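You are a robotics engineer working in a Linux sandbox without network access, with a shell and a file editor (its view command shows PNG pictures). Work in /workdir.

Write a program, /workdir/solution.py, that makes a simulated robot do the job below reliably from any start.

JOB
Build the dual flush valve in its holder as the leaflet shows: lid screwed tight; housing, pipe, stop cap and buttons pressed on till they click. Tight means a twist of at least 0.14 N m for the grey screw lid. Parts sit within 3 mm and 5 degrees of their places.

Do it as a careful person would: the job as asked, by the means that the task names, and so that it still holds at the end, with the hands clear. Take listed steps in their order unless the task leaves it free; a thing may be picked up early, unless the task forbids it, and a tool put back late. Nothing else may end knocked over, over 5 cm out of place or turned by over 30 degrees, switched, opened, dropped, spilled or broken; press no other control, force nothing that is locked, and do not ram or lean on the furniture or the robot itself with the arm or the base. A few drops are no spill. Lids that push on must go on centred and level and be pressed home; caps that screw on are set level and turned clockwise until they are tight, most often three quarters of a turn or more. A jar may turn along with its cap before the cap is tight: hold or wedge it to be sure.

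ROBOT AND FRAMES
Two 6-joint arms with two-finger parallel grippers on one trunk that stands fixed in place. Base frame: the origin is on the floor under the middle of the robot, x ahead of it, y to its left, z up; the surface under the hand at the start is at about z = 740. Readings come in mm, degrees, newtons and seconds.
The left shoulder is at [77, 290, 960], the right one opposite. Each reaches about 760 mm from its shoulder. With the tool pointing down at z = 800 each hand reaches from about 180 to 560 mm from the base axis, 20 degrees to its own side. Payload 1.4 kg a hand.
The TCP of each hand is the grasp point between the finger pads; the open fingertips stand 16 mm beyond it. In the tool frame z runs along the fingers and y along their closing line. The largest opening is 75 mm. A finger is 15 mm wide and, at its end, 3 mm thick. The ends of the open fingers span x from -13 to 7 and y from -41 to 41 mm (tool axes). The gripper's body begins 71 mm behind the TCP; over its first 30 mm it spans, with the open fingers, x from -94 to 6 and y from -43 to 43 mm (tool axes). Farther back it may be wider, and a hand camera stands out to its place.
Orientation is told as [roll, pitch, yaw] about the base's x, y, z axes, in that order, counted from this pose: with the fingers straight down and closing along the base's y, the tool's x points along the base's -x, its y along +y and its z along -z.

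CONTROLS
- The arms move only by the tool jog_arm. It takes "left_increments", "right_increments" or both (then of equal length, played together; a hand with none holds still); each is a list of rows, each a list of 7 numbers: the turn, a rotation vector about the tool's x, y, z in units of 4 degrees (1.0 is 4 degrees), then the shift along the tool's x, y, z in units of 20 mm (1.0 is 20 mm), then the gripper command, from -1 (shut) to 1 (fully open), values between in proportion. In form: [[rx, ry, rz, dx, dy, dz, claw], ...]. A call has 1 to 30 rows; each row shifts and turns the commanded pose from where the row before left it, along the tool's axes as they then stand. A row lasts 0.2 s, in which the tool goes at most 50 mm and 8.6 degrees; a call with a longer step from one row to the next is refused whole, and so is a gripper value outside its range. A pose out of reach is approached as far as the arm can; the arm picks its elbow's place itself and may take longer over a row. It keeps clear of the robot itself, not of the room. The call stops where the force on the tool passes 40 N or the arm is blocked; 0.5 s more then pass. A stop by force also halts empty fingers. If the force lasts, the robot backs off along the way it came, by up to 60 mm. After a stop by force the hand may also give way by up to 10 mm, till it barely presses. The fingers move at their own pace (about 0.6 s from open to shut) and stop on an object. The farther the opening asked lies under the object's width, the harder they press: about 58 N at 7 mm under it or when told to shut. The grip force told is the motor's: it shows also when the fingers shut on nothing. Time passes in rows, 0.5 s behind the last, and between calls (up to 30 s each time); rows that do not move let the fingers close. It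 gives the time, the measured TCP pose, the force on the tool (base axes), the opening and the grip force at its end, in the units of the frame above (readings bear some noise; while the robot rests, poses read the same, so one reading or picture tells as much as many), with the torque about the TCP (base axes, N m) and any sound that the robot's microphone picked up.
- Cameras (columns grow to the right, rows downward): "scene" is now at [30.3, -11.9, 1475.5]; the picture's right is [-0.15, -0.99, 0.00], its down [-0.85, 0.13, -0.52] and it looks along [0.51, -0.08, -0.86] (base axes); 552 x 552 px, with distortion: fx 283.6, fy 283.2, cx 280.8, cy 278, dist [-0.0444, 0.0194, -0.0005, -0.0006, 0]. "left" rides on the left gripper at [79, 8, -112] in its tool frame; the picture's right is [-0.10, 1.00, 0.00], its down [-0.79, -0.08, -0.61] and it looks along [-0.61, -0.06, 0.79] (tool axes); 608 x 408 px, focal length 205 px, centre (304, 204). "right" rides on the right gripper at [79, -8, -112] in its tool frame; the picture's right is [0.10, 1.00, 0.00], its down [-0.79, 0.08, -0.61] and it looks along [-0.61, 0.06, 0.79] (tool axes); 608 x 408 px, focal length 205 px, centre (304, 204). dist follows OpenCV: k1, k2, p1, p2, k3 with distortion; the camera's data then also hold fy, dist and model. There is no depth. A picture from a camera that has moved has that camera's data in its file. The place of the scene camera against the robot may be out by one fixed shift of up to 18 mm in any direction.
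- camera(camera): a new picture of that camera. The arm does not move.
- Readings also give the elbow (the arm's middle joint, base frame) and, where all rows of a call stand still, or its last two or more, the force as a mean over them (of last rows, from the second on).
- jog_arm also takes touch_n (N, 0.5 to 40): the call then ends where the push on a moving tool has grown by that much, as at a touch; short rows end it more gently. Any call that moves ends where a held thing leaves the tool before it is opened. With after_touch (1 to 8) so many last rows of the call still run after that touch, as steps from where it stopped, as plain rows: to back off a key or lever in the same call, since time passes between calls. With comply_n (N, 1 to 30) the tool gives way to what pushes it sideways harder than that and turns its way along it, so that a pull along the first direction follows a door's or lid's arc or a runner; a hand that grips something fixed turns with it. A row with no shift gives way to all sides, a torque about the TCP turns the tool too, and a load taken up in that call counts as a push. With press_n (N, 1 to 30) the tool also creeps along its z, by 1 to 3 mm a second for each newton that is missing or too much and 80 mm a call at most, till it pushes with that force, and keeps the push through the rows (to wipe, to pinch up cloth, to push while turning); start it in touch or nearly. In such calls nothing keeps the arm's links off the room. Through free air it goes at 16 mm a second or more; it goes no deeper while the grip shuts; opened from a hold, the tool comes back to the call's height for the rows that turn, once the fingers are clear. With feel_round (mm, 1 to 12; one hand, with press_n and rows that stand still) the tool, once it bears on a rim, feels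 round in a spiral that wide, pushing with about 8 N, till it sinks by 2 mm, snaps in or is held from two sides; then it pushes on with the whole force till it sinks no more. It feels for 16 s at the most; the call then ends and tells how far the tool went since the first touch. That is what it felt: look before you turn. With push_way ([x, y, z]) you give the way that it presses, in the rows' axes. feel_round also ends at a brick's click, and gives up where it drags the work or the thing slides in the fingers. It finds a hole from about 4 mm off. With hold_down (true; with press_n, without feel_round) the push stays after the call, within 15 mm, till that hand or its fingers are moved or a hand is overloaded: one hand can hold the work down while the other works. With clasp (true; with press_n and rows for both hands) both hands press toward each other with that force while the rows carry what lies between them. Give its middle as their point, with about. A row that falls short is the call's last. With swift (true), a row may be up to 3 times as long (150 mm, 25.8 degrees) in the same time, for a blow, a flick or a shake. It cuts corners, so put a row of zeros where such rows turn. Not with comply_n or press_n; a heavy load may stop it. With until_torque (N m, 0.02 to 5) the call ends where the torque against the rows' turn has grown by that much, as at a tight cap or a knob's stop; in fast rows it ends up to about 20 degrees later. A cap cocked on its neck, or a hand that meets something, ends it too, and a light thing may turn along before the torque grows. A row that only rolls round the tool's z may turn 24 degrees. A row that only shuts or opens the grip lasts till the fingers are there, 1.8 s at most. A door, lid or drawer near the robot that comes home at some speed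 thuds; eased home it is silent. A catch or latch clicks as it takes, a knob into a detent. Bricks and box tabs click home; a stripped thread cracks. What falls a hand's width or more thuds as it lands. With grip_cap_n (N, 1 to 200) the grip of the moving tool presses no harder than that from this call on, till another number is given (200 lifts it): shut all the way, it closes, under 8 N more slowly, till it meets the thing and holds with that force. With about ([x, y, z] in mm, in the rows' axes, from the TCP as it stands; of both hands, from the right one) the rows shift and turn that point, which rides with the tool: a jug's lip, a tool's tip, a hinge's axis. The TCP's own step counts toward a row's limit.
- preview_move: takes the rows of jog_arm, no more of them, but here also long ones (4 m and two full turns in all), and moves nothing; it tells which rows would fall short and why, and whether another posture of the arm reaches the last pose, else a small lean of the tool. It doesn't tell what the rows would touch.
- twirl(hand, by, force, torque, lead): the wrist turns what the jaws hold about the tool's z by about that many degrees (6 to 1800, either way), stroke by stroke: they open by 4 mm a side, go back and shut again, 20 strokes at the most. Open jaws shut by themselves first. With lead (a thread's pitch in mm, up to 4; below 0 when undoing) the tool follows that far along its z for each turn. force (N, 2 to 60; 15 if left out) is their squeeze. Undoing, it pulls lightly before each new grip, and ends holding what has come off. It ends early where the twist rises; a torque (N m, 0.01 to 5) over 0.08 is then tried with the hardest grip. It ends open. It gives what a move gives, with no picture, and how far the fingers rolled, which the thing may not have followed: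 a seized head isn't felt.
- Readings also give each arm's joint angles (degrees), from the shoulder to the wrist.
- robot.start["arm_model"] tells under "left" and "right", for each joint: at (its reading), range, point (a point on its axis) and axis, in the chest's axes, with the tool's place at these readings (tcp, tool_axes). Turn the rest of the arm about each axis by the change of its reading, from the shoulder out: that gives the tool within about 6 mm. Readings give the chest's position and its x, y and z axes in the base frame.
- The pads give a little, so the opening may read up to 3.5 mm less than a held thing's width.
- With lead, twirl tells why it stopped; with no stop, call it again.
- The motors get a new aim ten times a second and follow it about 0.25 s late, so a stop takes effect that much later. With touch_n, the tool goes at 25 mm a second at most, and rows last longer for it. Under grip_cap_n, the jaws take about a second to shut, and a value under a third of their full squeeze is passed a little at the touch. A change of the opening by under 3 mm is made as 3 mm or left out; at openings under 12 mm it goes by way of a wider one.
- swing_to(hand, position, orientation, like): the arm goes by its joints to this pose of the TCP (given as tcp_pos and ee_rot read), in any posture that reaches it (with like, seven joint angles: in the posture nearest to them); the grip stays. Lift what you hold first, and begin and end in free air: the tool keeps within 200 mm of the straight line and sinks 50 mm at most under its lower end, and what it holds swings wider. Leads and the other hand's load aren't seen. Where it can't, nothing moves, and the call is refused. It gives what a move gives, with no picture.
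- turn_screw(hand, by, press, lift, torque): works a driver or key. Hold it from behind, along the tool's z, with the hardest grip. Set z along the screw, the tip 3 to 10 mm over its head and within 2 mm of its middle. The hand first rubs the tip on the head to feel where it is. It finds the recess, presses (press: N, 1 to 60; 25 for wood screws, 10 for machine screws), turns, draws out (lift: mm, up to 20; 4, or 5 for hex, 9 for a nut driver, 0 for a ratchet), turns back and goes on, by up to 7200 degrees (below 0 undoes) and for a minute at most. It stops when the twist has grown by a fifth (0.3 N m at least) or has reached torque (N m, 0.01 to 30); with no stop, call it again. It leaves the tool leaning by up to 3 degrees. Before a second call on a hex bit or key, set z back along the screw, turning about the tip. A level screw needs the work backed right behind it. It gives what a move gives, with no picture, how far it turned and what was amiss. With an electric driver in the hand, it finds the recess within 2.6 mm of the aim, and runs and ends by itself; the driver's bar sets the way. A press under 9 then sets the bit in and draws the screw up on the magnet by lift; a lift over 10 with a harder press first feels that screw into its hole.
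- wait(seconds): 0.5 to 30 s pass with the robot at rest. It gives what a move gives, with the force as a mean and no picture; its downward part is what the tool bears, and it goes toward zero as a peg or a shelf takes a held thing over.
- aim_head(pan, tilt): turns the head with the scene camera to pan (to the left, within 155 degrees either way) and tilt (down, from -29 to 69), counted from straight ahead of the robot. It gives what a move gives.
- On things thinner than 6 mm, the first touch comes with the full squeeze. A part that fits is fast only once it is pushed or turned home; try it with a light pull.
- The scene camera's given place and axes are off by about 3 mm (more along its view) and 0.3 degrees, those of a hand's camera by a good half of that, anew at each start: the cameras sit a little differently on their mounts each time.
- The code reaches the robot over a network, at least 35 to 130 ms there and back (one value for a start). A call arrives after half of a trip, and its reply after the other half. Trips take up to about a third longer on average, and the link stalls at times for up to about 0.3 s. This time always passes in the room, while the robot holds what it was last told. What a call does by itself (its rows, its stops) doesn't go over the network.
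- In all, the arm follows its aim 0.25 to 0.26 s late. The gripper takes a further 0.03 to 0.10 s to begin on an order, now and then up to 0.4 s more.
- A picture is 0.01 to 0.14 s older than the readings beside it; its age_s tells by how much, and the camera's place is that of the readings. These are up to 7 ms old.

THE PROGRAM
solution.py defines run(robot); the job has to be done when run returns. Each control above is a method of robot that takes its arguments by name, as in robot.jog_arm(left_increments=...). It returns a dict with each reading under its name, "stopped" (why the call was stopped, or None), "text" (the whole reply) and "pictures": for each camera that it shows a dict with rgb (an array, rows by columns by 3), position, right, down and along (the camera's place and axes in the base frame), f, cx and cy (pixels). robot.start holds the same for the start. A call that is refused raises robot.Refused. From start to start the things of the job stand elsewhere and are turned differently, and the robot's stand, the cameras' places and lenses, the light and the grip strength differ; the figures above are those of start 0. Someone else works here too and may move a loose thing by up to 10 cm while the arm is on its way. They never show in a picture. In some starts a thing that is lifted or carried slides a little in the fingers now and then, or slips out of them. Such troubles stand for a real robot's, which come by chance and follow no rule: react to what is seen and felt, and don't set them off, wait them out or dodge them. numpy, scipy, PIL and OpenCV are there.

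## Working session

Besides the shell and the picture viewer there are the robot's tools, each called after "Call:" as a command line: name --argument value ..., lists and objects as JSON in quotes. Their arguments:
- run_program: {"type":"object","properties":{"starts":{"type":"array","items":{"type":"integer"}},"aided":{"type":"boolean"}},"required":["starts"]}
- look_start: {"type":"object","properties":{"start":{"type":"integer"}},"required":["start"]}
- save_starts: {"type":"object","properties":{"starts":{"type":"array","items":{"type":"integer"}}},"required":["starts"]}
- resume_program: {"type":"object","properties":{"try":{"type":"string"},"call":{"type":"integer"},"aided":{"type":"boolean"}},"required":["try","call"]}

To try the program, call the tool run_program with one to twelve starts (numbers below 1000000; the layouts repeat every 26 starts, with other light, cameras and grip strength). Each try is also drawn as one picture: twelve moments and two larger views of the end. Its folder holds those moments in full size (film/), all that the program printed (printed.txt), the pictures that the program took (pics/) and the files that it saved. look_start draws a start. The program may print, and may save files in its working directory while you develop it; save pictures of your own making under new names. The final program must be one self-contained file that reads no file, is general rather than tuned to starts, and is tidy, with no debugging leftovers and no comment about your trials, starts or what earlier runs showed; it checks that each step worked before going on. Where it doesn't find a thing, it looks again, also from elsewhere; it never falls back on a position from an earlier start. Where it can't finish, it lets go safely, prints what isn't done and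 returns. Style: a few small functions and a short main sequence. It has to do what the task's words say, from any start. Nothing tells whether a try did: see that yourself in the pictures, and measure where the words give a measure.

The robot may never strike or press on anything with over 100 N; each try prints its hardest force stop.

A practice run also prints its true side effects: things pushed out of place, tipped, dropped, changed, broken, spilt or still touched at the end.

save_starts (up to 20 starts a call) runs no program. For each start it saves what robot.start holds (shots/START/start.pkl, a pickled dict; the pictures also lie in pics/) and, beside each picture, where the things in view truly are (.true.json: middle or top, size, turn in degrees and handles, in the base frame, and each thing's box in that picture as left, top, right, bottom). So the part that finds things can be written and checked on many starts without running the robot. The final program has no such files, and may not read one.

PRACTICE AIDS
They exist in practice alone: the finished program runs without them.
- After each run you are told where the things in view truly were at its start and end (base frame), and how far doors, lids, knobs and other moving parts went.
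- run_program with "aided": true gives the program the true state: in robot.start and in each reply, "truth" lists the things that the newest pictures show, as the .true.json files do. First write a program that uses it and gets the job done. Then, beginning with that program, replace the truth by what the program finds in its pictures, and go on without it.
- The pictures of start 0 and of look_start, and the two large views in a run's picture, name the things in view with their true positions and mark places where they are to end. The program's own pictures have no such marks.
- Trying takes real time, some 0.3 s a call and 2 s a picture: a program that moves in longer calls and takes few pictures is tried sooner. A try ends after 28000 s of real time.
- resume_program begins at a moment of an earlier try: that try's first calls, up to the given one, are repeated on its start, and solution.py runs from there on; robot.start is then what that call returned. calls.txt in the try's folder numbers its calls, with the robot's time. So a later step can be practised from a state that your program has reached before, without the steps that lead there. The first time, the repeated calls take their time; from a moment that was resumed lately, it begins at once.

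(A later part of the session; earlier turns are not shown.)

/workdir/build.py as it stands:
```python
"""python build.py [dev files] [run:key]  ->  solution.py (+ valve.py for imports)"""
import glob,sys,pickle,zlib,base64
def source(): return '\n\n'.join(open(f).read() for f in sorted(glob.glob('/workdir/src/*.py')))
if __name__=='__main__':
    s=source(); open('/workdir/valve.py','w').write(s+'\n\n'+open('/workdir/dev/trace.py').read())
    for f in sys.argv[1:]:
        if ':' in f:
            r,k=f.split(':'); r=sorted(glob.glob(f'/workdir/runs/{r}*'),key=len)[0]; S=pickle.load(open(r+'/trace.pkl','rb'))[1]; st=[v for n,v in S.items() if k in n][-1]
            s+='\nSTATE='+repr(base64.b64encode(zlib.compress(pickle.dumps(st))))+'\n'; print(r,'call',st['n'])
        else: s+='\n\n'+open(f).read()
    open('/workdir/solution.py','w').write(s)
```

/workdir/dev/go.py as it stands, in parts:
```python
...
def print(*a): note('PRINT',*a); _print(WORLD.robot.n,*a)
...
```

```bash
cd /workdir; diff -r /tmp/src_043 src | head -300
```

```text
diff -r /tmp/src_043/b_parts.py src/b_parts.py
27a28,32
>     @property
>     def inside(self):
>         """Height over its place under which it surely is in its last tight fit."""
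>         return max(0.6 * self.snug - 1.2, 3.6) if self.clicks else max(self.snug - 3.3, self.release[0] + 1.9)
> 
diff -r /tmp/src_043/g_world.py src/g_world.py
101c101
<         if doubt is SLID and fit:
---
>         if doubt is SLID and fit and not self.is_at_rim(body):
195a196,198
> 
>     def is_at_rim(self, body):
>         return self.is_over_home(body, body.T) and (body.T - self.home(body.part))[2, 3] < body.part.snug + 12
diff -r /tmp/src_043/j_handling.py src/j_handling.py
30,32c30,31
<     part = body.part
<     deep = offset(world, body)[2] < max(part.snug - 3.3, part.release[0] + 1.9) and tilt_of(body.T) < 12
<     return body.clicked or deep and world.is_over_home(body, body.T, 4.5 if part.base is LID else 9)
---
>     deep = offset(world, body)[2] < body.part.inside and tilt_of(body.T) < 12
>     return body.clicked or deep and world.is_over_home(body, body.T, 4.5 if body.part.base is LID else 9)
95a95,101
> def allow_for_sliding(body):
>     """A held part may have slid and turned a little. On a tall one, a small turn moves the foot far."""
>     tall = body.shape.high[2] / 100
>     body.loosen([0.5, 1 + 2.3 * tall, 0.5, 0.1, 0.1, 1.2 + 0.8 * tall])
>     body.loosen_roll()
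> 
> 
98,99c104
<     body.loosen([0.5, 1, 0.5, 0.1, 0.1, 1.2])
<     body.loosen_roll()
---
>     allow_for_sliding(body)
149c154
<     """Lifts the hands clear of the work and sets down what they still hold. A part that is in its fit stays there."""
---
>     """Lifts the hands clear of the work and sets down what they still hold. A part that holds in its fit stays."""
154c159
<         if lost or body and is_in(world, body):
---
>         if lost or body and (body.clicked if body.part.clicks else is_in(world, body)):
263a269,278
>     def sinks_in(self):
>         self.arm.slide(self.over(self.part.snug - 9)[0], 3)
>         return self.has_entered()
> 
>     def look_afresh(self):
>         """Lifts the part off the rim, whose edges are easily taken for its own, to see how it is held."""
>         self.arm.slide(self.over(self.part.snug + 20)[0], 5, rest=2)
>         allow_for_sliding(self.body)
>         self.watch()
> 
266c281
<         arm, snug = self.arm, self.part.snug
---
>         world, body, arm, snug = self.world, self.body, self.arm, self.part.snug
267a283,284
>             if attempt and attempt % 2 == 0:
>                 self.look_afresh()
269,271c286,287
<             arm.dip(self.body.local[:3, 3], offset(self.world, self.body)[2] - snug + 6.5)
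<             arm.slide(self.over(snug - 9)[0], 3)
<             if self.has_entered():
---
>             arm.dip(body.local[:3, 3], offset(world, body)[2] - snug + 6.5)
>             if self.sinks_in():
273,275c289,292
<             if attempt % 2:
<                 wiggle(arm, *self.over(snug - 3), 2, 1 + attempt / 2)
<                 if self.has_entered():
---
>             height = min(offset(world, body)[2], snug)
>             if attempt % 2 or height < snug - 1.5:
>                 wiggle(arm, *self.over(height - 3), 2, 1 + attempt / 2)
>                 if self.sinks_in():
278a296,307
>     def click(self):
>         """Presses ever harder till the part clicks, as long as it is seen to be in its fit."""
>         for force in (26, 32, 36):
>             if not self.body.clicked:
>                 press(self.arm, *self.over(0), force)
>             if self.body.clicked:
>                 return
>             allow_for_sliding(self.body)
>             if not self.has_entered():
>                 break
>         raise Trouble(f'the {self.part.name} does not click')
> 
286,288c315
<             for force in (26, 32, 36):
<                 if not self.body.clicked:
<                     press(arm, *self.over(0), force)
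---
>             self.click()
diff -r /tmp/src_043/k_job.py src/k_job.py
79c79
<         raise Trouble(f'the {part.name} does not ' + ('click' if part.clicks else 'sit right'))
---
>         raise Trouble(f'the {part.name} does not sit right')
```

```bash
cd /workdir; python build.py && awk 'length>120' solution.py | wc -l; python -m pyflakes solution.py 2>/dev/null | head; python -c "
import valve as v
for p in v.STEPS: print(p.name, p.snug, p.entry, p.release, p.clicks, round(p.inside,2))
"; python build.py dev/trace.py dev/go.py; cat dev/go.py; cat dev/st.sh; cat dev/entry.py
```

```text
0
valve seat 16.3 16.3 (0,) False 13.0
seal washer 3 48 (5,) False 6.9
lift tube 44 44 (0, 10, 20) False 40.7
blue float 68 68 (0, 20, 40) False 64.7
ring weight 38 38 (0, 10, 20) False 34.7
housing 7 107 (0,) True 3.6
green float 59 59 (0, 20, 40) False 55.7
stop cap 9 9 (0,) True 4.2
overflow pipe 14 14 (0,) True 7.2
screw lid 10 10 (6,) False 7.9
small button 8 8 (0,) True 3.6
large button 8 8 (0,) True 3.6
_run,_World,_do,_find,_survey,_print=run,World,do_step,find_holder,survey,print
def print(*a): note('PRINT',*a); _print(WORLD.robot.n,*a)
def do_step(w,body):
    if 'STATE' in globals() and body.mounted: return
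    keep(w,body.part.name); return _do(w,body)
def find_holder(w):
    if 'STATE' not in globals(): _find(w)
def survey(w,*a):
    if a or 'STATE' not in globals(): _survey(w,*a)
    if not a: note([(b.part.name[:9],round(float(b.score),2),*([np.round(b.centre-TRUTH[b.part]['centre']).tolist()] if b.known and b.part in TRUTH else [])) for b in w.bodies.values()])
def run(robot):
    global World
    w=begin(robot); t=time.time(); World=lambda r:w
    try: _run(robot)
    finally: finish(); _print(round(time.time()-t),'s',len(LOOKS),'pics',round(time.process_time()),'cpu')
#!/bin/bash
# dev/st.sh RUN : dips and wiggles per part
for d in /workdir/runs/$1_start*; do echo -n "-- ${d##*start}:"; grep -E " (dip|wiggle|press) |== state" $d/trace.txt | sed -e 's/^[0-9]* p[0-9]* *//; s/  */ /g; s/\[ /[/; s/ \]/]/; s/== state \(valve \|seal \|lift \|stop \|overflow \|screw \)\?\([a-z]*\).*/| \2/; s/dip \[[^ ]* [^ ]* /d[/; s/wiggle \[[^ ]* [^ ]* /w[/; s/press .* True/P/; s/press .* False/p/; s/\. / /g; s/\.\]/]/; s/\[//; s/\]//' | tr '\n' ' ' | cut -c1-${2:-600}; echo; done
# believed/true height over the place at each check after a dip or a wiggle
import re,glob,sys,collections
FINAL={'small button':898,'large button':898,'overflow pipe':831,'stop cap':862,'screw lid':886,'housing':828}
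R=collections.defaultdict(list)
for pat in sys.argv[1:]:
  for f in sorted(glob.glob(f'/workdir/runs/{pat}_*/trace.txt')):
    prev=[]
    for l in open(f):
        w=l.split()
        if len(w)<3: continue
        m=re.search(r'look (.*?) (\d\.\d+|None) .* off \[(.*?)\] err .* true \[(.*?)\] (\d+)',l)
        if m and m[1] in FINAL and (prev[-2:]==['dip','slide'] or prev[-1]=='wiggle'):
            R[m[1]].append((float(m[4].split(',')[2])-FINAL[m[1]],float(m[3].split()[2]),int(m[5])))
        prev.append(w[2])
for k,v in R.items():
    print(k); d=collections.defaultdict(list)
    for t,b,tilt in v: d[t].append(b)
    for t in sorted(d): print('   true',t,':',*sorted(d[t]))
```

Call:
run_program --starts '[124,135,100,102,74,136,137,138,139,140,141,142]' --aided true

```text
start 124: the program ran to its end; ended at 1458 s after 715 calls; force stops 0; side effects: none; picture: runs/044_start124/film.png
truly, at the start (base frame, mm): valve seat middle [493.0, 145.0, 798.0], turned -20.0 degrees; red seal washer middle [450.0, -215.0, 758.0], turned -92.0 degrees; grey lift tube middle [618.0, -285.0, 788.0], turned -45.0 degrees; blue float middle [352.0, -175.0, 755.0], turned 12.0 degrees; steel ring weight middle [288.0, -216.0, 744.0], turned 110.0 degrees; green float middle [552.0, -86.0, 754.0], turned 126.0 degrees; white valve housing middle [360.0, 235.0, 768.0], turned -95.0 degrees; black overflow pipe middle [445.0, -328.0, 808.0], turned -92.0 degrees; yellow stop cap middle [345.0, -71.0, 747.0], turned 124.0 degrees; grey screw lid middle [591.0, 37.0, 751.0], turned -104.0 degrees; large flush button middle [291.0, -28.0, 748.0], turned 70.0 degrees; small flush button middle [287.0, 30.0, 748.0], turned 96.0 degrees; peg board middle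 [447.0, -273.0, 757.0], turned -92.0 degrees
truly, at the end (base frame, mm): valve seat middle [447.0, -53.0, 806.0], turned -90.0 degrees; grey lift tube middle [446.0, -50.0, 830.0], turned -17.0 degrees; green float middle [446.0, -2.0, 820.0], turned 111.0 degrees; white valve housing middle [447.0, -50.0, 828.0], turned 90.0 degrees; black overflow pipe middle [447.0, -97.0, 831.0], turned -16.0 degrees; yellow stop cap middle [446.0, -2.0, 862.0], turned 124.0 degrees; grey screw lid middle [447.0, -50.0, 886.0], turned -91.0 degrees; large flush button middle [447.0, -40.0, 898.0], turned -91.0 degrees; small flush button middle [446.0, -65.0, 898.0], turned -90.0 degrees; peg board middle [447.0, -273.0, 757.0], turned -92.0 degrees
715 The valve is built.
1913 s 163 pics 194 cpu

start 135: the program ran to its end; ended at 1543 s after 695 calls; force stops 0; side effects: none; picture: runs/044_start135/film.png
truly, at the start (base frame, mm): valve seat middle [627.0, 8.0, 798.0], turned 43.0 degrees; red seal washer middle [498.0, -369.0, 758.0], turned -92.0 degrees; grey lift tube middle [424.0, -288.0, 788.0], turned 143.0 degrees; blue float middle [553.0, -283.0, 755.0], turned 105.0 degrees; steel ring weight middle [642.0, -316.0, 744.0], turned -114.0 degrees; green float middle [711.0, -458.0, 754.0], turned -179.0 degrees; white valve housing middle [524.0, 211.0, 768.0], turned -13.0 degrees; black overflow pipe middle [493.0, -482.0, 808.0], turned -92.0 degrees; yellow stop cap middle [425.0, -452.0, 747.0], turned -141.0 degrees; grey screw lid middle [483.0, 16.0, 751.0], turned 104.0 degrees; large flush button middle [339.0, -7.0, 748.0], turned -8.0 degrees; small flush button middle [325.0, 61.0, 748.0], turned -145.0 degrees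; peg board middle [495.0, -427.0, 757.0], turned -92.0 degrees
truly, at the end (base frame, mm): valve seat middle [497.0, -153.0, 806.0], turned -91.0 degrees; red seal washer middle [497.0, -150.0, 780.0], turned -135.0 degrees; grey lift tube middle [497.0, -150.0, 830.0], turned 7.0 degrees; blue float middle [498.0, -150.0, 825.0], turned 105.0 degrees; steel ring weight middle [498.0, -150.0, 845.0], turned -69.0 degrees; green float middle [499.0, -103.0, 820.0], turned 133.0 degrees; white valve housing middle [497.0, -150.0, 828.0], turned 179.0 degrees; black overflow pipe middle [496.0, -197.0, 831.0], turned -3.0 degrees; yellow stop cap middle [498.0, -102.0, 862.0], turned 21.0 degrees; grey screw lid middle [497.0, -150.0, 886.0], turned -91.0 degrees; large flush button middle [498.0, -140.0, 898.0], turned -89.0 degrees; small flush button middle [497.0, -165.0, 898.0], turned -91.0 degrees; peg board middle [495.0, -426.0, 757.0], turned -92.0 degrees
646 Trying again: the large button does not click.
695 The valve is built.
2023 s 173 pics 279 cpu

start 100: the program ran to its end; ended at 1532 s after 716 calls; force stops 0; side effects: none; picture: runs/044_start100/film.png
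truly, at the start (base frame, mm): valve seat middle [580.0, 63.0, 798.0], turned -132.0 degrees; red seal washer middle [523.0, -228.0, 758.0], turned -78.0 degrees; grey lift tube middle [342.0, -187.0, 788.0], turned 83.0 degrees; blue float middle [615.0, -61.0, 755.0], turned 35.0 degrees; steel ring weight middle [494.0, -473.0, 744.0], turned -82.0 degrees; green float middle [651.0, -253.0, 754.0], turned -157.0 degrees; white valve housing middle [578.0, 199.0, 768.0], turned -155.0 degrees; black overflow pipe middle [546.0, -339.0, 808.0], turned -78.0 degrees; yellow stop cap middle [381.0, -285.0, 747.0], turned 23.0 degrees; grey screw lid middle [358.0, 30.0, 751.0], turned 8.0 degrees; large flush button middle [379.0, 208.0, 748.0], turned 45.0 degrees; small flush button middle [477.0, 310.0, 748.0], turned -164.0 degrees; peg board middle [535.0, -285.0, 757.0], turned -78.0 degrees
truly, at the end (base frame, mm): valve seat middle [497.0, -103.0, 806.0], turned -89.0 degrees; grey lift tube middle [497.0, -100.0, 830.0], turned 24.0 degrees; green float middle [497.0, -52.0, 820.0], turned -63.0 degrees; white valve housing middle [497.0, -100.0, 828.0], turned 90.0 degrees; black overflow pipe middle [497.0, -147.0, 831.0], turned -1.0 degrees; yellow stop cap middle [497.0, -52.0, 862.0], turned 99.0 degrees; grey screw lid middle [497.0, -100.0, 886.0], turned -90.0 degrees; large flush button middle [497.0, -90.0, 898.0], turned -90.0 degrees; small flush button middle [497.0, -116.0, 898.0], turned -89.0 degrees
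716 The valve is built.
1932 s 159 pics 206 cpu

start 102: the program ran to its end; ended at 1424 s after 689 calls; force stops 0; side effects: none; picture: runs/044_start102/film.png
truly, at the start (base frame, mm): valve seat middle [473.0, 131.0, 798.0], turned 62.0 degrees; red seal washer middle [590.0, -302.0, 758.0], turned -101.0 degrees; grey lift tube middle [632.0, -153.0, 788.0], turned -43.0 degrees; blue float middle [348.0, -171.0, 755.0], turned 7.0 degrees; steel ring weight middle [489.0, -315.0, 744.0], turned -53.0 degrees; green float middle [354.0, -416.0, 754.0], turned -92.0 degrees; white valve housing middle [581.0, 310.0, 768.0], turned -167.0 degrees; black overflow pipe middle [568.0, -413.0, 808.0], turned -101.0 degrees; yellow stop cap middle [417.0, -114.0, 747.0], turned 128.0 degrees; grey screw lid middle [364.0, 256.0, 751.0], turned -62.0 degrees; large flush button middle [631.0, -27.0, 748.0], turned 73.0 degrees; small flush button middle [388.0, 22.0, 748.0], turned -162.0 degrees; peg board middle [579.0, -359.0, 757.0], turned -101.0 degrees
truly, at the end (base frame, mm): valve seat middle [497.0, -103.0, 806.0], turned -90.0 degrees; grey lift tube middle [497.0, -100.0, 830.0], turned -29.0 degrees; blue float middle [498.0, -100.0, 825.0], turned -68.0 degrees; green float middle [498.0, -52.0, 820.0], turned 89.0 degrees; white valve housing middle [497.0, -100.0, 828.0], turned 90.0 degrees; black overflow pipe middle [497.0, -147.0, 831.0], turned -10.0 degrees; yellow stop cap middle [498.0, -52.0, 862.0], turned 98.0 degrees; grey screw lid middle [497.0, -100.0, 886.0], turned -91.0 degrees; large flush button middle [497.0, -89.0, 898.0], turned -89.0 degrees; small flush button middle [497.0, -115.0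, 898.0], turned -90.0 degrees
643 Trying again: the large button does not click.
689 The valve is built.
1890 s 169 pics 222 cpu

start 74: the program ran to its end; ended at 1805 s after 802 calls; force stops 0; side effects: none; picture: runs/044_start74/film.png
truly, at the start (base frame, mm): valve seat middle [580.0, 63.0, 798.0], turned -132.0 degrees; red seal washer middle [523.0, -228.0, 758.0], turned -78.0 degrees; grey lift tube middle [342.0, -187.0, 788.0], turned 83.0 degrees; blue float middle [615.0, -61.0, 755.0], turned 35.0 degrees; steel ring weight middle [494.0, -473.0, 744.0], turned -82.0 degrees; green float middle [651.0, -253.0, 754.0], turned -157.0 degrees; white valve housing middle [578.0, 199.0, 768.0], turned -155.0 degrees; black overflow pipe middle [546.0, -339.0, 808.0], turned -78.0 degrees; yellow stop cap middle [381.0, -285.0, 747.0], turned 23.0 degrees; grey screw lid middle [358.0, 30.0, 751.0], turned 8.0 degrees; large flush button middle [379.0, 208.0, 748.0], turned 45.0 degrees; small flush button middle [477.0, 310.0, 748.0], turned -164.0 degrees; peg board middle [535.0, -285.0, 757.0], turned -78.0 degrees
truly, at the end (base frame, mm): valve seat middle [497.0, -103.0, 806.0], turned -91.0 degrees; grey lift tube middle [498.0, -100.0, 830.0], turned 20.0 degrees; green float middle [499.0, -52.0, 820.0], turned -69.0 degrees; white valve housing middle [497.0, -100.0, 828.0], turned 88.0 degrees; black overflow pipe middle [496.0, -147.0, 831.0], turned -5.0 degrees; yellow stop cap middle [499.0, -52.0, 862.0], turned 100.0 degrees; grey screw lid middle [497.0, -100.0, 886.0], turned -92.0 degrees; large flush button middle [379.0, 208.0, 748.0], turned 45.0 degrees; small flush button middle [408.0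, 98.0, 749.0], turned -85.0 degrees
556 Trying again: stopped in row 5 (right hand): the held thing left the tool; the commanded pose is now the measured one.
572 Trying again: no arm can bring the small button to its place.
610 Trying again: no arm can bring the small button to its place.
616 Trying again: the small button lies differently.
619 Trying again: no arm can bring the small button to its place.
634 Trying again: no arm can bring the small button to its place.
658 Trying again: the fingers missed the small button.
667 Trying again: no arm can bring the small button to its place.
703 Trying again: the small button is not where it was.
734 Trying again: the small button lies differently.
741 Trying again: the small button is not where it was.
798 Stopped: the small button was not found.
802 Not done: small button, large button
2046 s 218 pics 311 cpu

start 136: the program ran to its end; ended at 1411 s after 687 calls; force stops 0; side effects: none; picture: runs/044_start136/film.png
truly, at the start (base frame, mm): valve seat middle [487.0, 302.0, 798.0], turned -169.0 degrees; red seal washer middle [584.0, -208.0, 758.0], turned -111.0 degrees; grey lift tube middle [564.0, 83.0, 788.0], turned 157.0 degrees; blue float middle [333.0, -9.0, 755.0], turned -2.0 degrees; steel ring weight middle [561.0, -59.0, 744.0], turned 155.0 degrees; green float middle [366.0, -242.0, 754.0], turned -176.0 degrees; white valve housing middle [465.0, 201.0, 768.0], turned -179.0 degrees; black overflow pipe middle [543.0, -313.0, 808.0], turned -111.0 degrees; yellow stop cap middle [337.0, -184.0, 747.0], turned -53.0 degrees; grey screw lid middle [353.0, -105.0, 751.0], turned -108.0 degrees; large flush button middle [656.0, 253.0, 748.0], turned -73.0 degrees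; small flush button middle [373.0, 106.0, 748.0], turned -17.0 degrees; peg board middle [563.0, -262.0, 757.0], turned -111.0 degrees
truly, at the end (base frame, mm): valve seat middle [447.0, -53.0, 806.0], turned -91.0 degrees; grey lift tube middle [448.0, -50.0, 830.0], turned 156.0 degrees; green float middle [449.0, -2.0, 820.0], turned -178.0 degrees; white valve housing middle [447.0, -50.0, 828.0], turned 89.0 degrees; black overflow pipe middle [447.0, -97.0, 831.0], turned -37.0 degrees; yellow stop cap middle [448.0, -2.0, 862.0], turned -55.0 degrees; grey screw lid middle [447.0, -50.0, 886.0], turned -90.0 degrees; large flush button middle [447.0, -40.0, 898.0], turned -89.0 degrees; small flush button middle [447.0, -65.0, 898.0], turned -90.0 degrees
687 The valve is built.
1864 s 153 pics 205 cpu

start 137: the program ran to its end; ended at 1150 s after 577 calls; force stops 0; side effects: none; picture: runs/044_start137/film.png
truly, at the start (base frame, mm): valve seat middle [378.0, 219.0, 798.0], turned 115.0 degrees; red seal washer middle [435.0, -105.0, 758.0], turned -100.0 degrees; grey lift tube middle [606.0, -220.0, 788.0], turned 158.0 degrees; blue float middle [450.0, -304.0, 755.0], turned -83.0 degrees; steel ring weight middle [331.0, 93.0, 744.0], turned -78.0 degrees; green float middle [555.0, -109.0, 754.0], turned -121.0 degrees; white valve housing middle [362.0, 342.0, 768.0], turned 148.0 degrees; black overflow pipe middle [416.0, -217.0, 808.0], turned -100.0 degrees; yellow stop cap middle [305.0, -102.0, 747.0], turned -146.0 degrees; grey screw lid middle [303.0, -2.0, 751.0], turned -108.0 degrees; large flush button middle [280.0, 167.0, 748.0], turned -21.0 degrees; small flush button middle [356.0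, 464.0, 748.0], turned -140.0 degrees; peg board middle [426.0, -163.0, 757.0], turned -100.0 degrees
truly, at the end (base frame, mm): valve seat middle [447.0, 47.0, 806.0], turned -91.0 degrees; grey lift tube middle [447.0, 50.0, 830.0], turned -171.0 degrees; green float middle [449.0, 98.0, 820.0], turned 179.0 degrees; white valve housing middle [447.0, 50.0, 828.0], turned 87.0 degrees; black overflow pipe middle [446.0, 3.0, 831.0], turned -26.0 degrees; yellow stop cap middle [448.0, 98.0, 862.0], turned 78.0 degrees; grey screw lid middle [447.0, 50.0, 886.0], turned -93.0 degrees; large flush button middle [448.0, 61.0, 898.0], turned -93.0 degrees; small flush button middle [446.0, 35.0, 898.0], turned -92.0 degrees
577 The valve is built.
1637 s 140 pics 180 cpu

start 138: the program ran to its end; ended at 1278 s after 609 calls; force stops 0; side effects: none; picture: runs/044_start138/film.png
truly, at the start (base frame, mm): valve seat middle [397.0, -248.0, 798.0], turned -134.0 degrees; red seal washer middle [581.0, -407.0, 758.0], turned -97.0 degrees; grey lift tube middle [635.0, -230.0, 788.0], turned 51.0 degrees; blue float middle [587.0, -18.0, 755.0], turned 56.0 degrees; steel ring weight middle [493.0, -441.0, 744.0], turned 16.0 degrees; green float middle [404.0, -390.0, 754.0], turned -90.0 degrees; white valve housing middle [716.0, -9.0, 768.0], turned -54.0 degrees; black overflow pipe middle [567.0, -519.0, 808.0], turned -97.0 degrees; yellow stop cap middle [641.0, -333.0, 747.0], turned -54.0 degrees; grey screw lid middle [562.0, 178.0, 751.0], turned -65.0 degrees; large flush button middle [315.0, 20.0, 748.0], turned -72.0 degrees; small flush button middle [483.0, -41.0, 748.0], turned -80.0 degrees; peg board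 middle [573.0, -465.0, 757.0], turned -97.0 degrees
truly, at the end (base frame, mm): valve seat middle [497.0, -203.0, 806.0], turned -91.0 degrees; grey lift tube middle [498.0, -200.0, 830.0], turned 4.0 degrees; green float middle [498.0, -152.0, 820.0], turned 100.0 degrees; white valve housing middle [497.0, -200.0, 828.0], turned 178.0 degrees; black overflow pipe middle [496.0, -247.0, 831.0], turned 22.0 degrees; yellow stop cap middle [498.0, -152.0, 862.0], turned 32.0 degrees; grey screw lid middle [497.0, -200.0, 886.0], turned -92.0 degrees; large flush button middle [498.0, -190.0, 898.0], turned -91.0 degrees; small flush button middle [497.0, -215.0, 898.0], turned -93.0 degrees; peg board middle [574.0, -465.0, 757.0], turned -96.0 degrees
214 Trying again: the housing lies differently.
609 The valve is built.
1918 s 148 pics 225 cpu

start 139: the program ran to its end; ended at 1557 s after 718 calls; force stops 0; side effects: none; picture: runs/044_start139/film.png
truly, at the start (base frame, mm): valve seat middle [470.0, 61.0, 798.0], turned 96.0 degrees; red seal washer middle [475.0, -246.0, 758.0], turned -103.0 degrees; grey lift tube middle [558.0, -291.0, 788.0], turned 32.0 degrees; blue float middle [319.0, -143.0, 755.0], turned 156.0 degrees; steel ring weight middle [372.0, 59.0, 744.0], turned 80.0 degrees; green float middle [346.0, -294.0, 754.0], turned 113.0 degrees; white valve housing middle [349.0, 182.0, 768.0], turned -138.0 degrees; black overflow pipe middle [449.0, -356.0, 808.0], turned -103.0 degrees; yellow stop cap middle [300.0, -405.0, 747.0], turned -31.0 degrees; grey screw lid middle [554.0, -147.0, 751.0], turned 87.0 degrees; large flush button middle [558.0, 71.0, 748.0], turned -77.0 degrees; small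 flush button middle [463.0, 318.0, 748.0], turned 57.0 degrees; peg board middle [462.0, -303.0, 757.0], turned -103.0 degrees
truly, at the end (base frame, mm): valve seat middle [447.0, -103.0, 806.0], turned -91.0 degrees; green float middle [448.0, -52.0, 820.0], turned -156.0 degrees; white valve housing middle [447.0, -100.0, 828.0], turned 89.0 degrees; black overflow pipe middle [447.0, -147.0, 831.0], turned -28.0 degrees; yellow stop cap middle [448.0, -52.0, 862.0], turned 45.0 degrees; grey screw lid middle [447.0, -100.0, 886.0], turned -90.0 degrees; large flush button middle [447.0, -89.0, 898.0], turned -89.0 degrees; small flush button middle [447.0, -115.0, 898.0], turned -87.0 degrees; peg board middle [461.0, -303.0, 757.0], turned -104.0 degrees
718 The valve is built.
2541 s 167 pics 224 cpu

start 140: the program ran to its end; ended at 5482 s after 2529 calls; force stops 0; side effects: valve small is still touched; picture: runs/044_start140/film.png
truly, at the start (base frame, mm): valve seat middle [619.0, 201.0, 798.0], turned -142.0 degrees; red seal washer middle [607.0, -99.0, 758.0], turned -62.0 degrees; grey lift tube middle [478.0, -229.0, 788.0], turned 58.0 degrees; blue float middle [370.0, -15.0, 755.0], turned -88.0 degrees; steel ring weight middle [360.0, 124.0, 744.0], turned 177.0 degrees; green float middle [370.0, -325.0, 754.0], turned -79.0 degrees; white valve housing middle [359.0, 287.0, 768.0], turned -179.0 degrees; black overflow pipe middle [659.0, -199.0, 808.0], turned -62.0 degrees; yellow stop cap middle [374.0, 59.0, 747.0], turned 140.0 degrees; grey screw lid middle [642.0, 49.0, 751.0], turned 60.0 degrees; large flush button middle [512.0, 174.0, 748.0], turned -150.0 degrees; small flush button middle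 [507.0, 390.0, 748.0], turned -3.0 degrees; peg board middle [634.0, -150.0, 757.0], turned -62.0 degrees
truly, at the end (base frame, mm): valve seat middle [497.0, -3.0, 806.0], turned -89.0 degrees; grey lift tube middle [497.0, 0.0, 830.0], turned 68.0 degrees; green float middle [497.0, 48.0, 820.0], turned -113.0 degrees; white valve housing middle [497.0, 0.0, 828.0], turned -68.0 degrees; black overflow pipe middle [498.0, -47.0, 831.0], turned 12.0 degrees; yellow stop cap middle [496.0, 48.0, 862.0], turned -37.0 degrees; grey screw lid middle [497.0, 0.0, 886.0], turned 96.0 degrees; large flush button middle [512.0, 174.0, 748.0], turned -150.0 degrees; small flush button middle [227.0, 508.0, 1015.0], turned -39.0 degrees
139 Trying again: the seal washer does not sit right.
879 Trying again: the small button does not go on.
1046 Trying again: the small button does not go on.
1221 Trying again: the small button does not go on.
1388 Trying again: the small button does not go on.
1568 Trying again: the small button does not go on.
1718 Trying again: the small button does not go on.
1917 Trying again: the small button does not go on.
2155 Trying again: the small button does not go on.
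2329 Trying again: the small button does not go on.
2524 Trying again: the small button does not go on.
2526 Trying again: there is no room to set the small button down.
2527 Trying again: there is no room to set the small button down.
2527 Stopped: the small button could not be mounted.
2529 Not done: small button, large button
7031 s 512 pics 504 cpu

start 141: the program ran to its end; ended at 1844 s after 837 calls; force stops 0; side effects: none; picture: runs/044_start141/film.png
truly, at the start (base frame, mm): valve seat middle [592.0, -54.0, 798.0], turned 171.0 degrees; red seal washer middle [475.0, -210.0, 758.0], turned -94.0 degrees; grey lift tube middle [635.0, 27.0, 788.0], turned -83.0 degrees; blue float middle [240.0, -243.0, 755.0], turned -36.0 degrees; steel ring weight middle [378.0, -91.0, 744.0], turned -147.0 degrees; green float middle [359.0, -443.0, 754.0], turned -151.0 degrees; white valve housing middle [547.0, 122.0, 768.0], turned 8.0 degrees; black overflow pipe middle [467.0, -323.0, 808.0], turned -94.0 degrees; yellow stop cap middle [374.0, -217.0, 747.0], turned 23.0 degrees; grey screw lid middle [286.0, -37.0, 751.0], turned 73.0 degrees; large flush button middle [423.0, 76.0, 748.0], turned -63.0 degrees; small flush button middle [604.0, 246.0, 748.0], turned 155.0 degrees; peg board middle [471.0, -268.0, 757.0], turned -94.0 degrees
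truly, at the end (base frame, mm): valve seat middle [447.0, -53.0, 806.0], turned -91.0 degrees; grey lift tube middle [447.0, -50.0, 830.0], turned -86.0 degrees; green float middle [448.0, -1.0, 820.0], turned -64.0 degrees; white valve housing middle [447.0, -50.0, 828.0], turned 88.0 degrees; black overflow pipe middle [446.0, -97.0, 831.0], turned -19.0 degrees; yellow stop cap middle [448.0, -2.0, 862.0], turned 37.0 degrees; grey screw lid middle [447.0, -50.0, 886.0], turned -91.0 degrees; large flush button middle [447.0, -39.0, 898.0], turned -92.0 degrees; small flush button middle [447.0, -65.0, 898.0], turned -91.0 degrees; peg board middle [468.0, -269.0, 757.0], turned -93.0 degrees
435 Trying again: stopped in row 8 (right hand): the held thing left the tool; the commanded pose is now the measured one.
736 Trying again: the small button is not where it was.
837 The valve is built.
2304 s 187 pics 252 cpu

start 142: the program ran to its end; ended at 1345 s after 636 calls; force stops 0; side effects: none; picture: runs/044_start142/film.png
truly, at the start (base frame, mm): valve seat middle [363.0, -202.0, 798.0], turned -171.0 degrees; red seal washer middle [557.0, -309.0, 758.0], turned -100.0 degrees; grey lift tube middle [689.0, -275.0, 788.0], turned -4.0 degrees; blue float middle [639.0, -123.0, 755.0], turned -57.0 degrees; steel ring weight middle [419.0, -470.0, 744.0], turned -54.0 degrees; green float middle [400.0, -277.0, 754.0], turned -123.0 degrees; white valve housing middle [580.0, 64.0, 768.0], turned 8.0 degrees; black overflow pipe middle [537.0, -420.0, 808.0], turned -100.0 degrees; yellow stop cap middle [312.0, -319.0, 747.0], turned -62.0 degrees; grey screw lid middle [383.0, -86.0, 751.0], turned 128.0 degrees; large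 flush button middle [401.0, 62.0, 748.0], turned 133.0 degrees; small flush button middle [344.0, 82.0, 748.0], turned -165.0 degrees; peg board middle [547.0, -366.0, 757.0], turned -100.0 degrees
truly, at the end (base frame, mm): valve seat middle [497.0, -153.0, 806.0], turned -91.0 degrees; red seal washer middle [497.0, -150.0, 780.0], turned -71.0 degrees; grey lift tube middle [497.0, -150.0, 830.0], turned 25.0 degrees; blue float middle [498.0, -150.0, 825.0], turned -44.0 degrees; steel ring weight middle [498.0, -150.0, 845.0], turned -25.0 degrees; green float middle [498.0, -102.0, 820.0], turned -35.0 degrees; white valve housing middle [497.0, -150.0, 828.0], turned 180.0 degrees; black overflow pipe middle [497.0, -197.0, 831.0], turned -22.0 degrees; yellow stop cap middle [498.0, -102.0, 862.0], turned 117.0 degrees; grey screw lid middle [497.0, -150.0, 886.0], turned -90.0 degrees; large flush button middle [497.0, -140.0, 898.0], turned -90.0 degrees; small flush button middle [497.0, -165.0, 898.0], turned -90.0 degrees
636 The valve is built.
1845 s 152 pics 244 cpu
```

```bash
cd /workdir; dev/st.sh 044 900; python dev/entry.py 044; cat dev/tr.sh
```

```text
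-- 100:| seat d11.9 p | washer | tube d38.4 p | blue d63.9 p | ring d33.4 | housing d3.5 P | green d55.5 | cap d5.9 P | pipe d9.3 P | lid d5.2 p | small d6.6 P | large d6.5 w-2.2 P 

-- 102:| seat d10.2 p | washer | tube d39 p | blue d63.5 w-0.4 p | ring d29.2 | housing d5.1 P | green d52.2 | cap d6.1 P | pipe d10.8 P | lid d5.2 p | small d2 P | large d2.5 p p p d5.5 P 

-- 124:| seat d9.7 p | washer | tube d38.9 p | blue d61 p | ring d28.8 | housing d2.3 P | green d53 p | cap d10.5 | pipe d8.4 P | lid d9.4 p | small d3.8 P | large d7.9 d8.7 w3.4 d8.3 d9.1 w7.9 d3.5 p P 

-- 135:| seat d11 p | washer | tube d42.5 p | blue d62.8 p | ring d30.2 | housing d1.7 P | green d56.4 w0.1 p | cap d7.7 P | pipe d6.6 P | lid d7 p | small d6.3 P | large d1.5 p p p d6.9 P 

-- 136:| seat d10.3 p | washer | tube d36.8 p | blue d64.4 p | ring d31.6 | housing d1.1 P | green d55 w11.1 | cap d4.6 P | pipe d8 P | lid d5.3 p | small d1 P | large d6.1 P 

-- 137:| seat d8.9 p | washer | tube d40.8 w1 p | blue d61.4 w-0.9 p | ring d32.3 | housing d7 d5.8 P | green d53.1 p | cap d3 P | pipe d10.8 P | lid d5.5 p | small d4.8 P | large d6.7 P 

-- 138:| seat d8.8 p | washer | tube d37.7 p | blue d60.9 p | ring d30.8 | housing d7.6 d3.3 P | green d52.6 w-0.7 p | cap d6.6 P | pipe d10.1 P | lid d10.4 p | small d2.9 P | large d3.5 P 

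-- 139:| seat d15.4 p | washer | tube d36.3 p | blue d62.4 p | ring d31.5 w1.5 | housing d9.2 d9.2 w9.4 d10.3 d9.9 w6.1 d7.2 d2.7 P | green d55.8 | cap d4.9 P | pipe d8.1 P | lid d3.9 p | small d5.2 P | large d10.4 P 

-- 140:| seat d11.9 w-0.5 p | washer | tube d38.4 p | blue d60.2 p | ring d32.9 | housing d8.2 d8 w7.6 d7.6 d3.1 P | green d51.7 p | cap d7.3 P | pipe d11.3 P | lid d9.1 p | small d8.5 d8.4 w3.5 d9.2 d8.7 w4.2 d9.2 d9.1 w5.1 d9.5 d9.5 w4.4 d9.1 d9.5 w9 d8.5 d9.1 w9 d9.4 d9.3 w9.4 d8.7 d8.8 w2.7 d8.1 d7.7 w8.6 d8.6 d8.4 w4.7 d8.2 d9 w4.4 d9.9 d8.6 w5.2 d7.9 d8.6 w8.1 d8.2 d8.3 w8 d7.7 d8.1 w5.5 d8 d8.5 w4.3 d7.8 d8.3 w8.5 d8.4 d9.1 w9.3 d7.9 d8.2 w2.8 d8.2 d7.9 w3.4 d7.6 d8 w8 d8.1 d8.2 w3.8 d7.7 d7.8 w3.8 d7.8 d7.6 w3.3 d7.6 d8.1 w8.4 d8.1 d7.9 w7.6 d7.7 d7.3 w9.5 d7.8 d7.6 w3.3 d7.4 d8.1 w8.2 d7.8 d8.5 w3.9 d8 d8 w8.3 d7.9 d7.7 w5.4 d7.2 d8 w8.3 d7.6 d7.7 w7.8 d7.2 d7.9 w1.8 d7.7 d8.2 w4.1 d8.3 d8.5 w3 d8.9 d8.6 w2.6 d8.6 d8.2 w0.8 d8.6 d7.6 w1 

-- 141:| seat d10.9 p | washer | tube d40 p | blue d62.6 w0.3 p | ring d32 | housing d1.5 P | green w10.4 w12.5 d54.5 p | cap d2 P | pipe d12.4 P | lid d5.6 p | small d3.3 | large d7.6 d7.2 P 

-- 142:| seat d9.9 w-0.4 p | washer | tube d37.4 p | blue d62.3 p | ring d30.1 | housing d1.7 P | green d51.1 w10.4 | cap d5.9 P | pipe d12.4 P | lid d5.6 p | small d5 P | large d1.9 P 

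-- 74:| seat d15.8 p | washer | tube d41.1 p | blue d61.1 p | ring d32.7 | housing d4.5 P | green d50.9 | cap d6.1 P | pipe d6.8 P | lid d5.7 p | small 

housing
   true 1.0 : 0.9 1.0 1.4 1.6 1.6 1.7 1.7 1.7 2.0
   true 2.0 : 1.1 2.2 2.2
   true 7.0 : 7.5 7.9
   true 8.0 : 8.1 8.4 8.6 8.8 9.8 9.9
   true 12.0 : 10.2 10.5
stop cap
   true 1.0 : -0.7 -0.2 0.4 0.8
   true 2.0 : -0.7 -0.0 0.1 0.3 0.9 1.2
   true 3.0 : 1.8
overflow pipe
   true 1.0 : 2.6
   true 3.0 : 2.9 3.4 3.7
   true 4.0 : 3.2 4.2 4.7
   true 5.0 : 4.5 4.8
   true 7.0 : 5.3 6.4 7.0
screw lid
   true 6.0 : 3.9 5.0 5.2 5.2 5.2 5.4 5.4 5.7 5.7 6.1 6.1
   true 10.0 : 7.7
small button
   true 1.0 : 0.4 1.0 1.1 1.2 1.2 1.3 1.6 1.9 2.2
   true 6.0 : 7.2
   true 7.0 : 7.7 8.3 8.9 9.4
   true 8.0 : 7.6 7.7 7.7 7.7 7.8 7.9 7.9 7.9 8.0 8.0 8.0 8.0 8.0 8.1 8.1 8.1 8.1 8.1 8.1 8.2 8.2 8.2 8.2 8.2 8.2 8.2 8.3 8.3 8.3 8.3 8.3 8.3 8.3 8.3 8.3 8.3 8.4 8.4 8.4 8.4 8.4 8.4 8.5 8.5 8.5 8.5 8.5 8.5 8.5 8.5 8.6 8.6 8.6 8.7 8.8 8.8 8.8 8.9 9.0 9.1 9.1 9.3 9.4
   true 9.0 : 7.4 7.6 7.6 7.8 7.8 10.0 10.1 10.5 10.9 11.1 11.5
   true 10.0 : 11.8
large button
   true 1.0 : 1.2 1.2 1.3 1.3 1.4 1.8
   true 2.0 : 1.0
   true 5.0 : 2.9
   true 7.0 : -2.4 0.3 3.7 7.6 8.7
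   true 8.0 : -0.4 9.1 9.3
   true 9.0 : 10.7
#!/bin/bash
# dev/tr.sh RUN from to [-a]
f=$(ls -d /workdir/runs/$1)/trace.txt
awk -v a=$2 -v b=$3 '$1>=a && $1<=b' $f | sed -e 's/   look/ L/; s/\.0\b//g; s/  */ /g; s/\[ /[/g; s/ \]/]/g; s/\. / /g; s/\.\]/]/g' | cut -c1-${4:-170}
```

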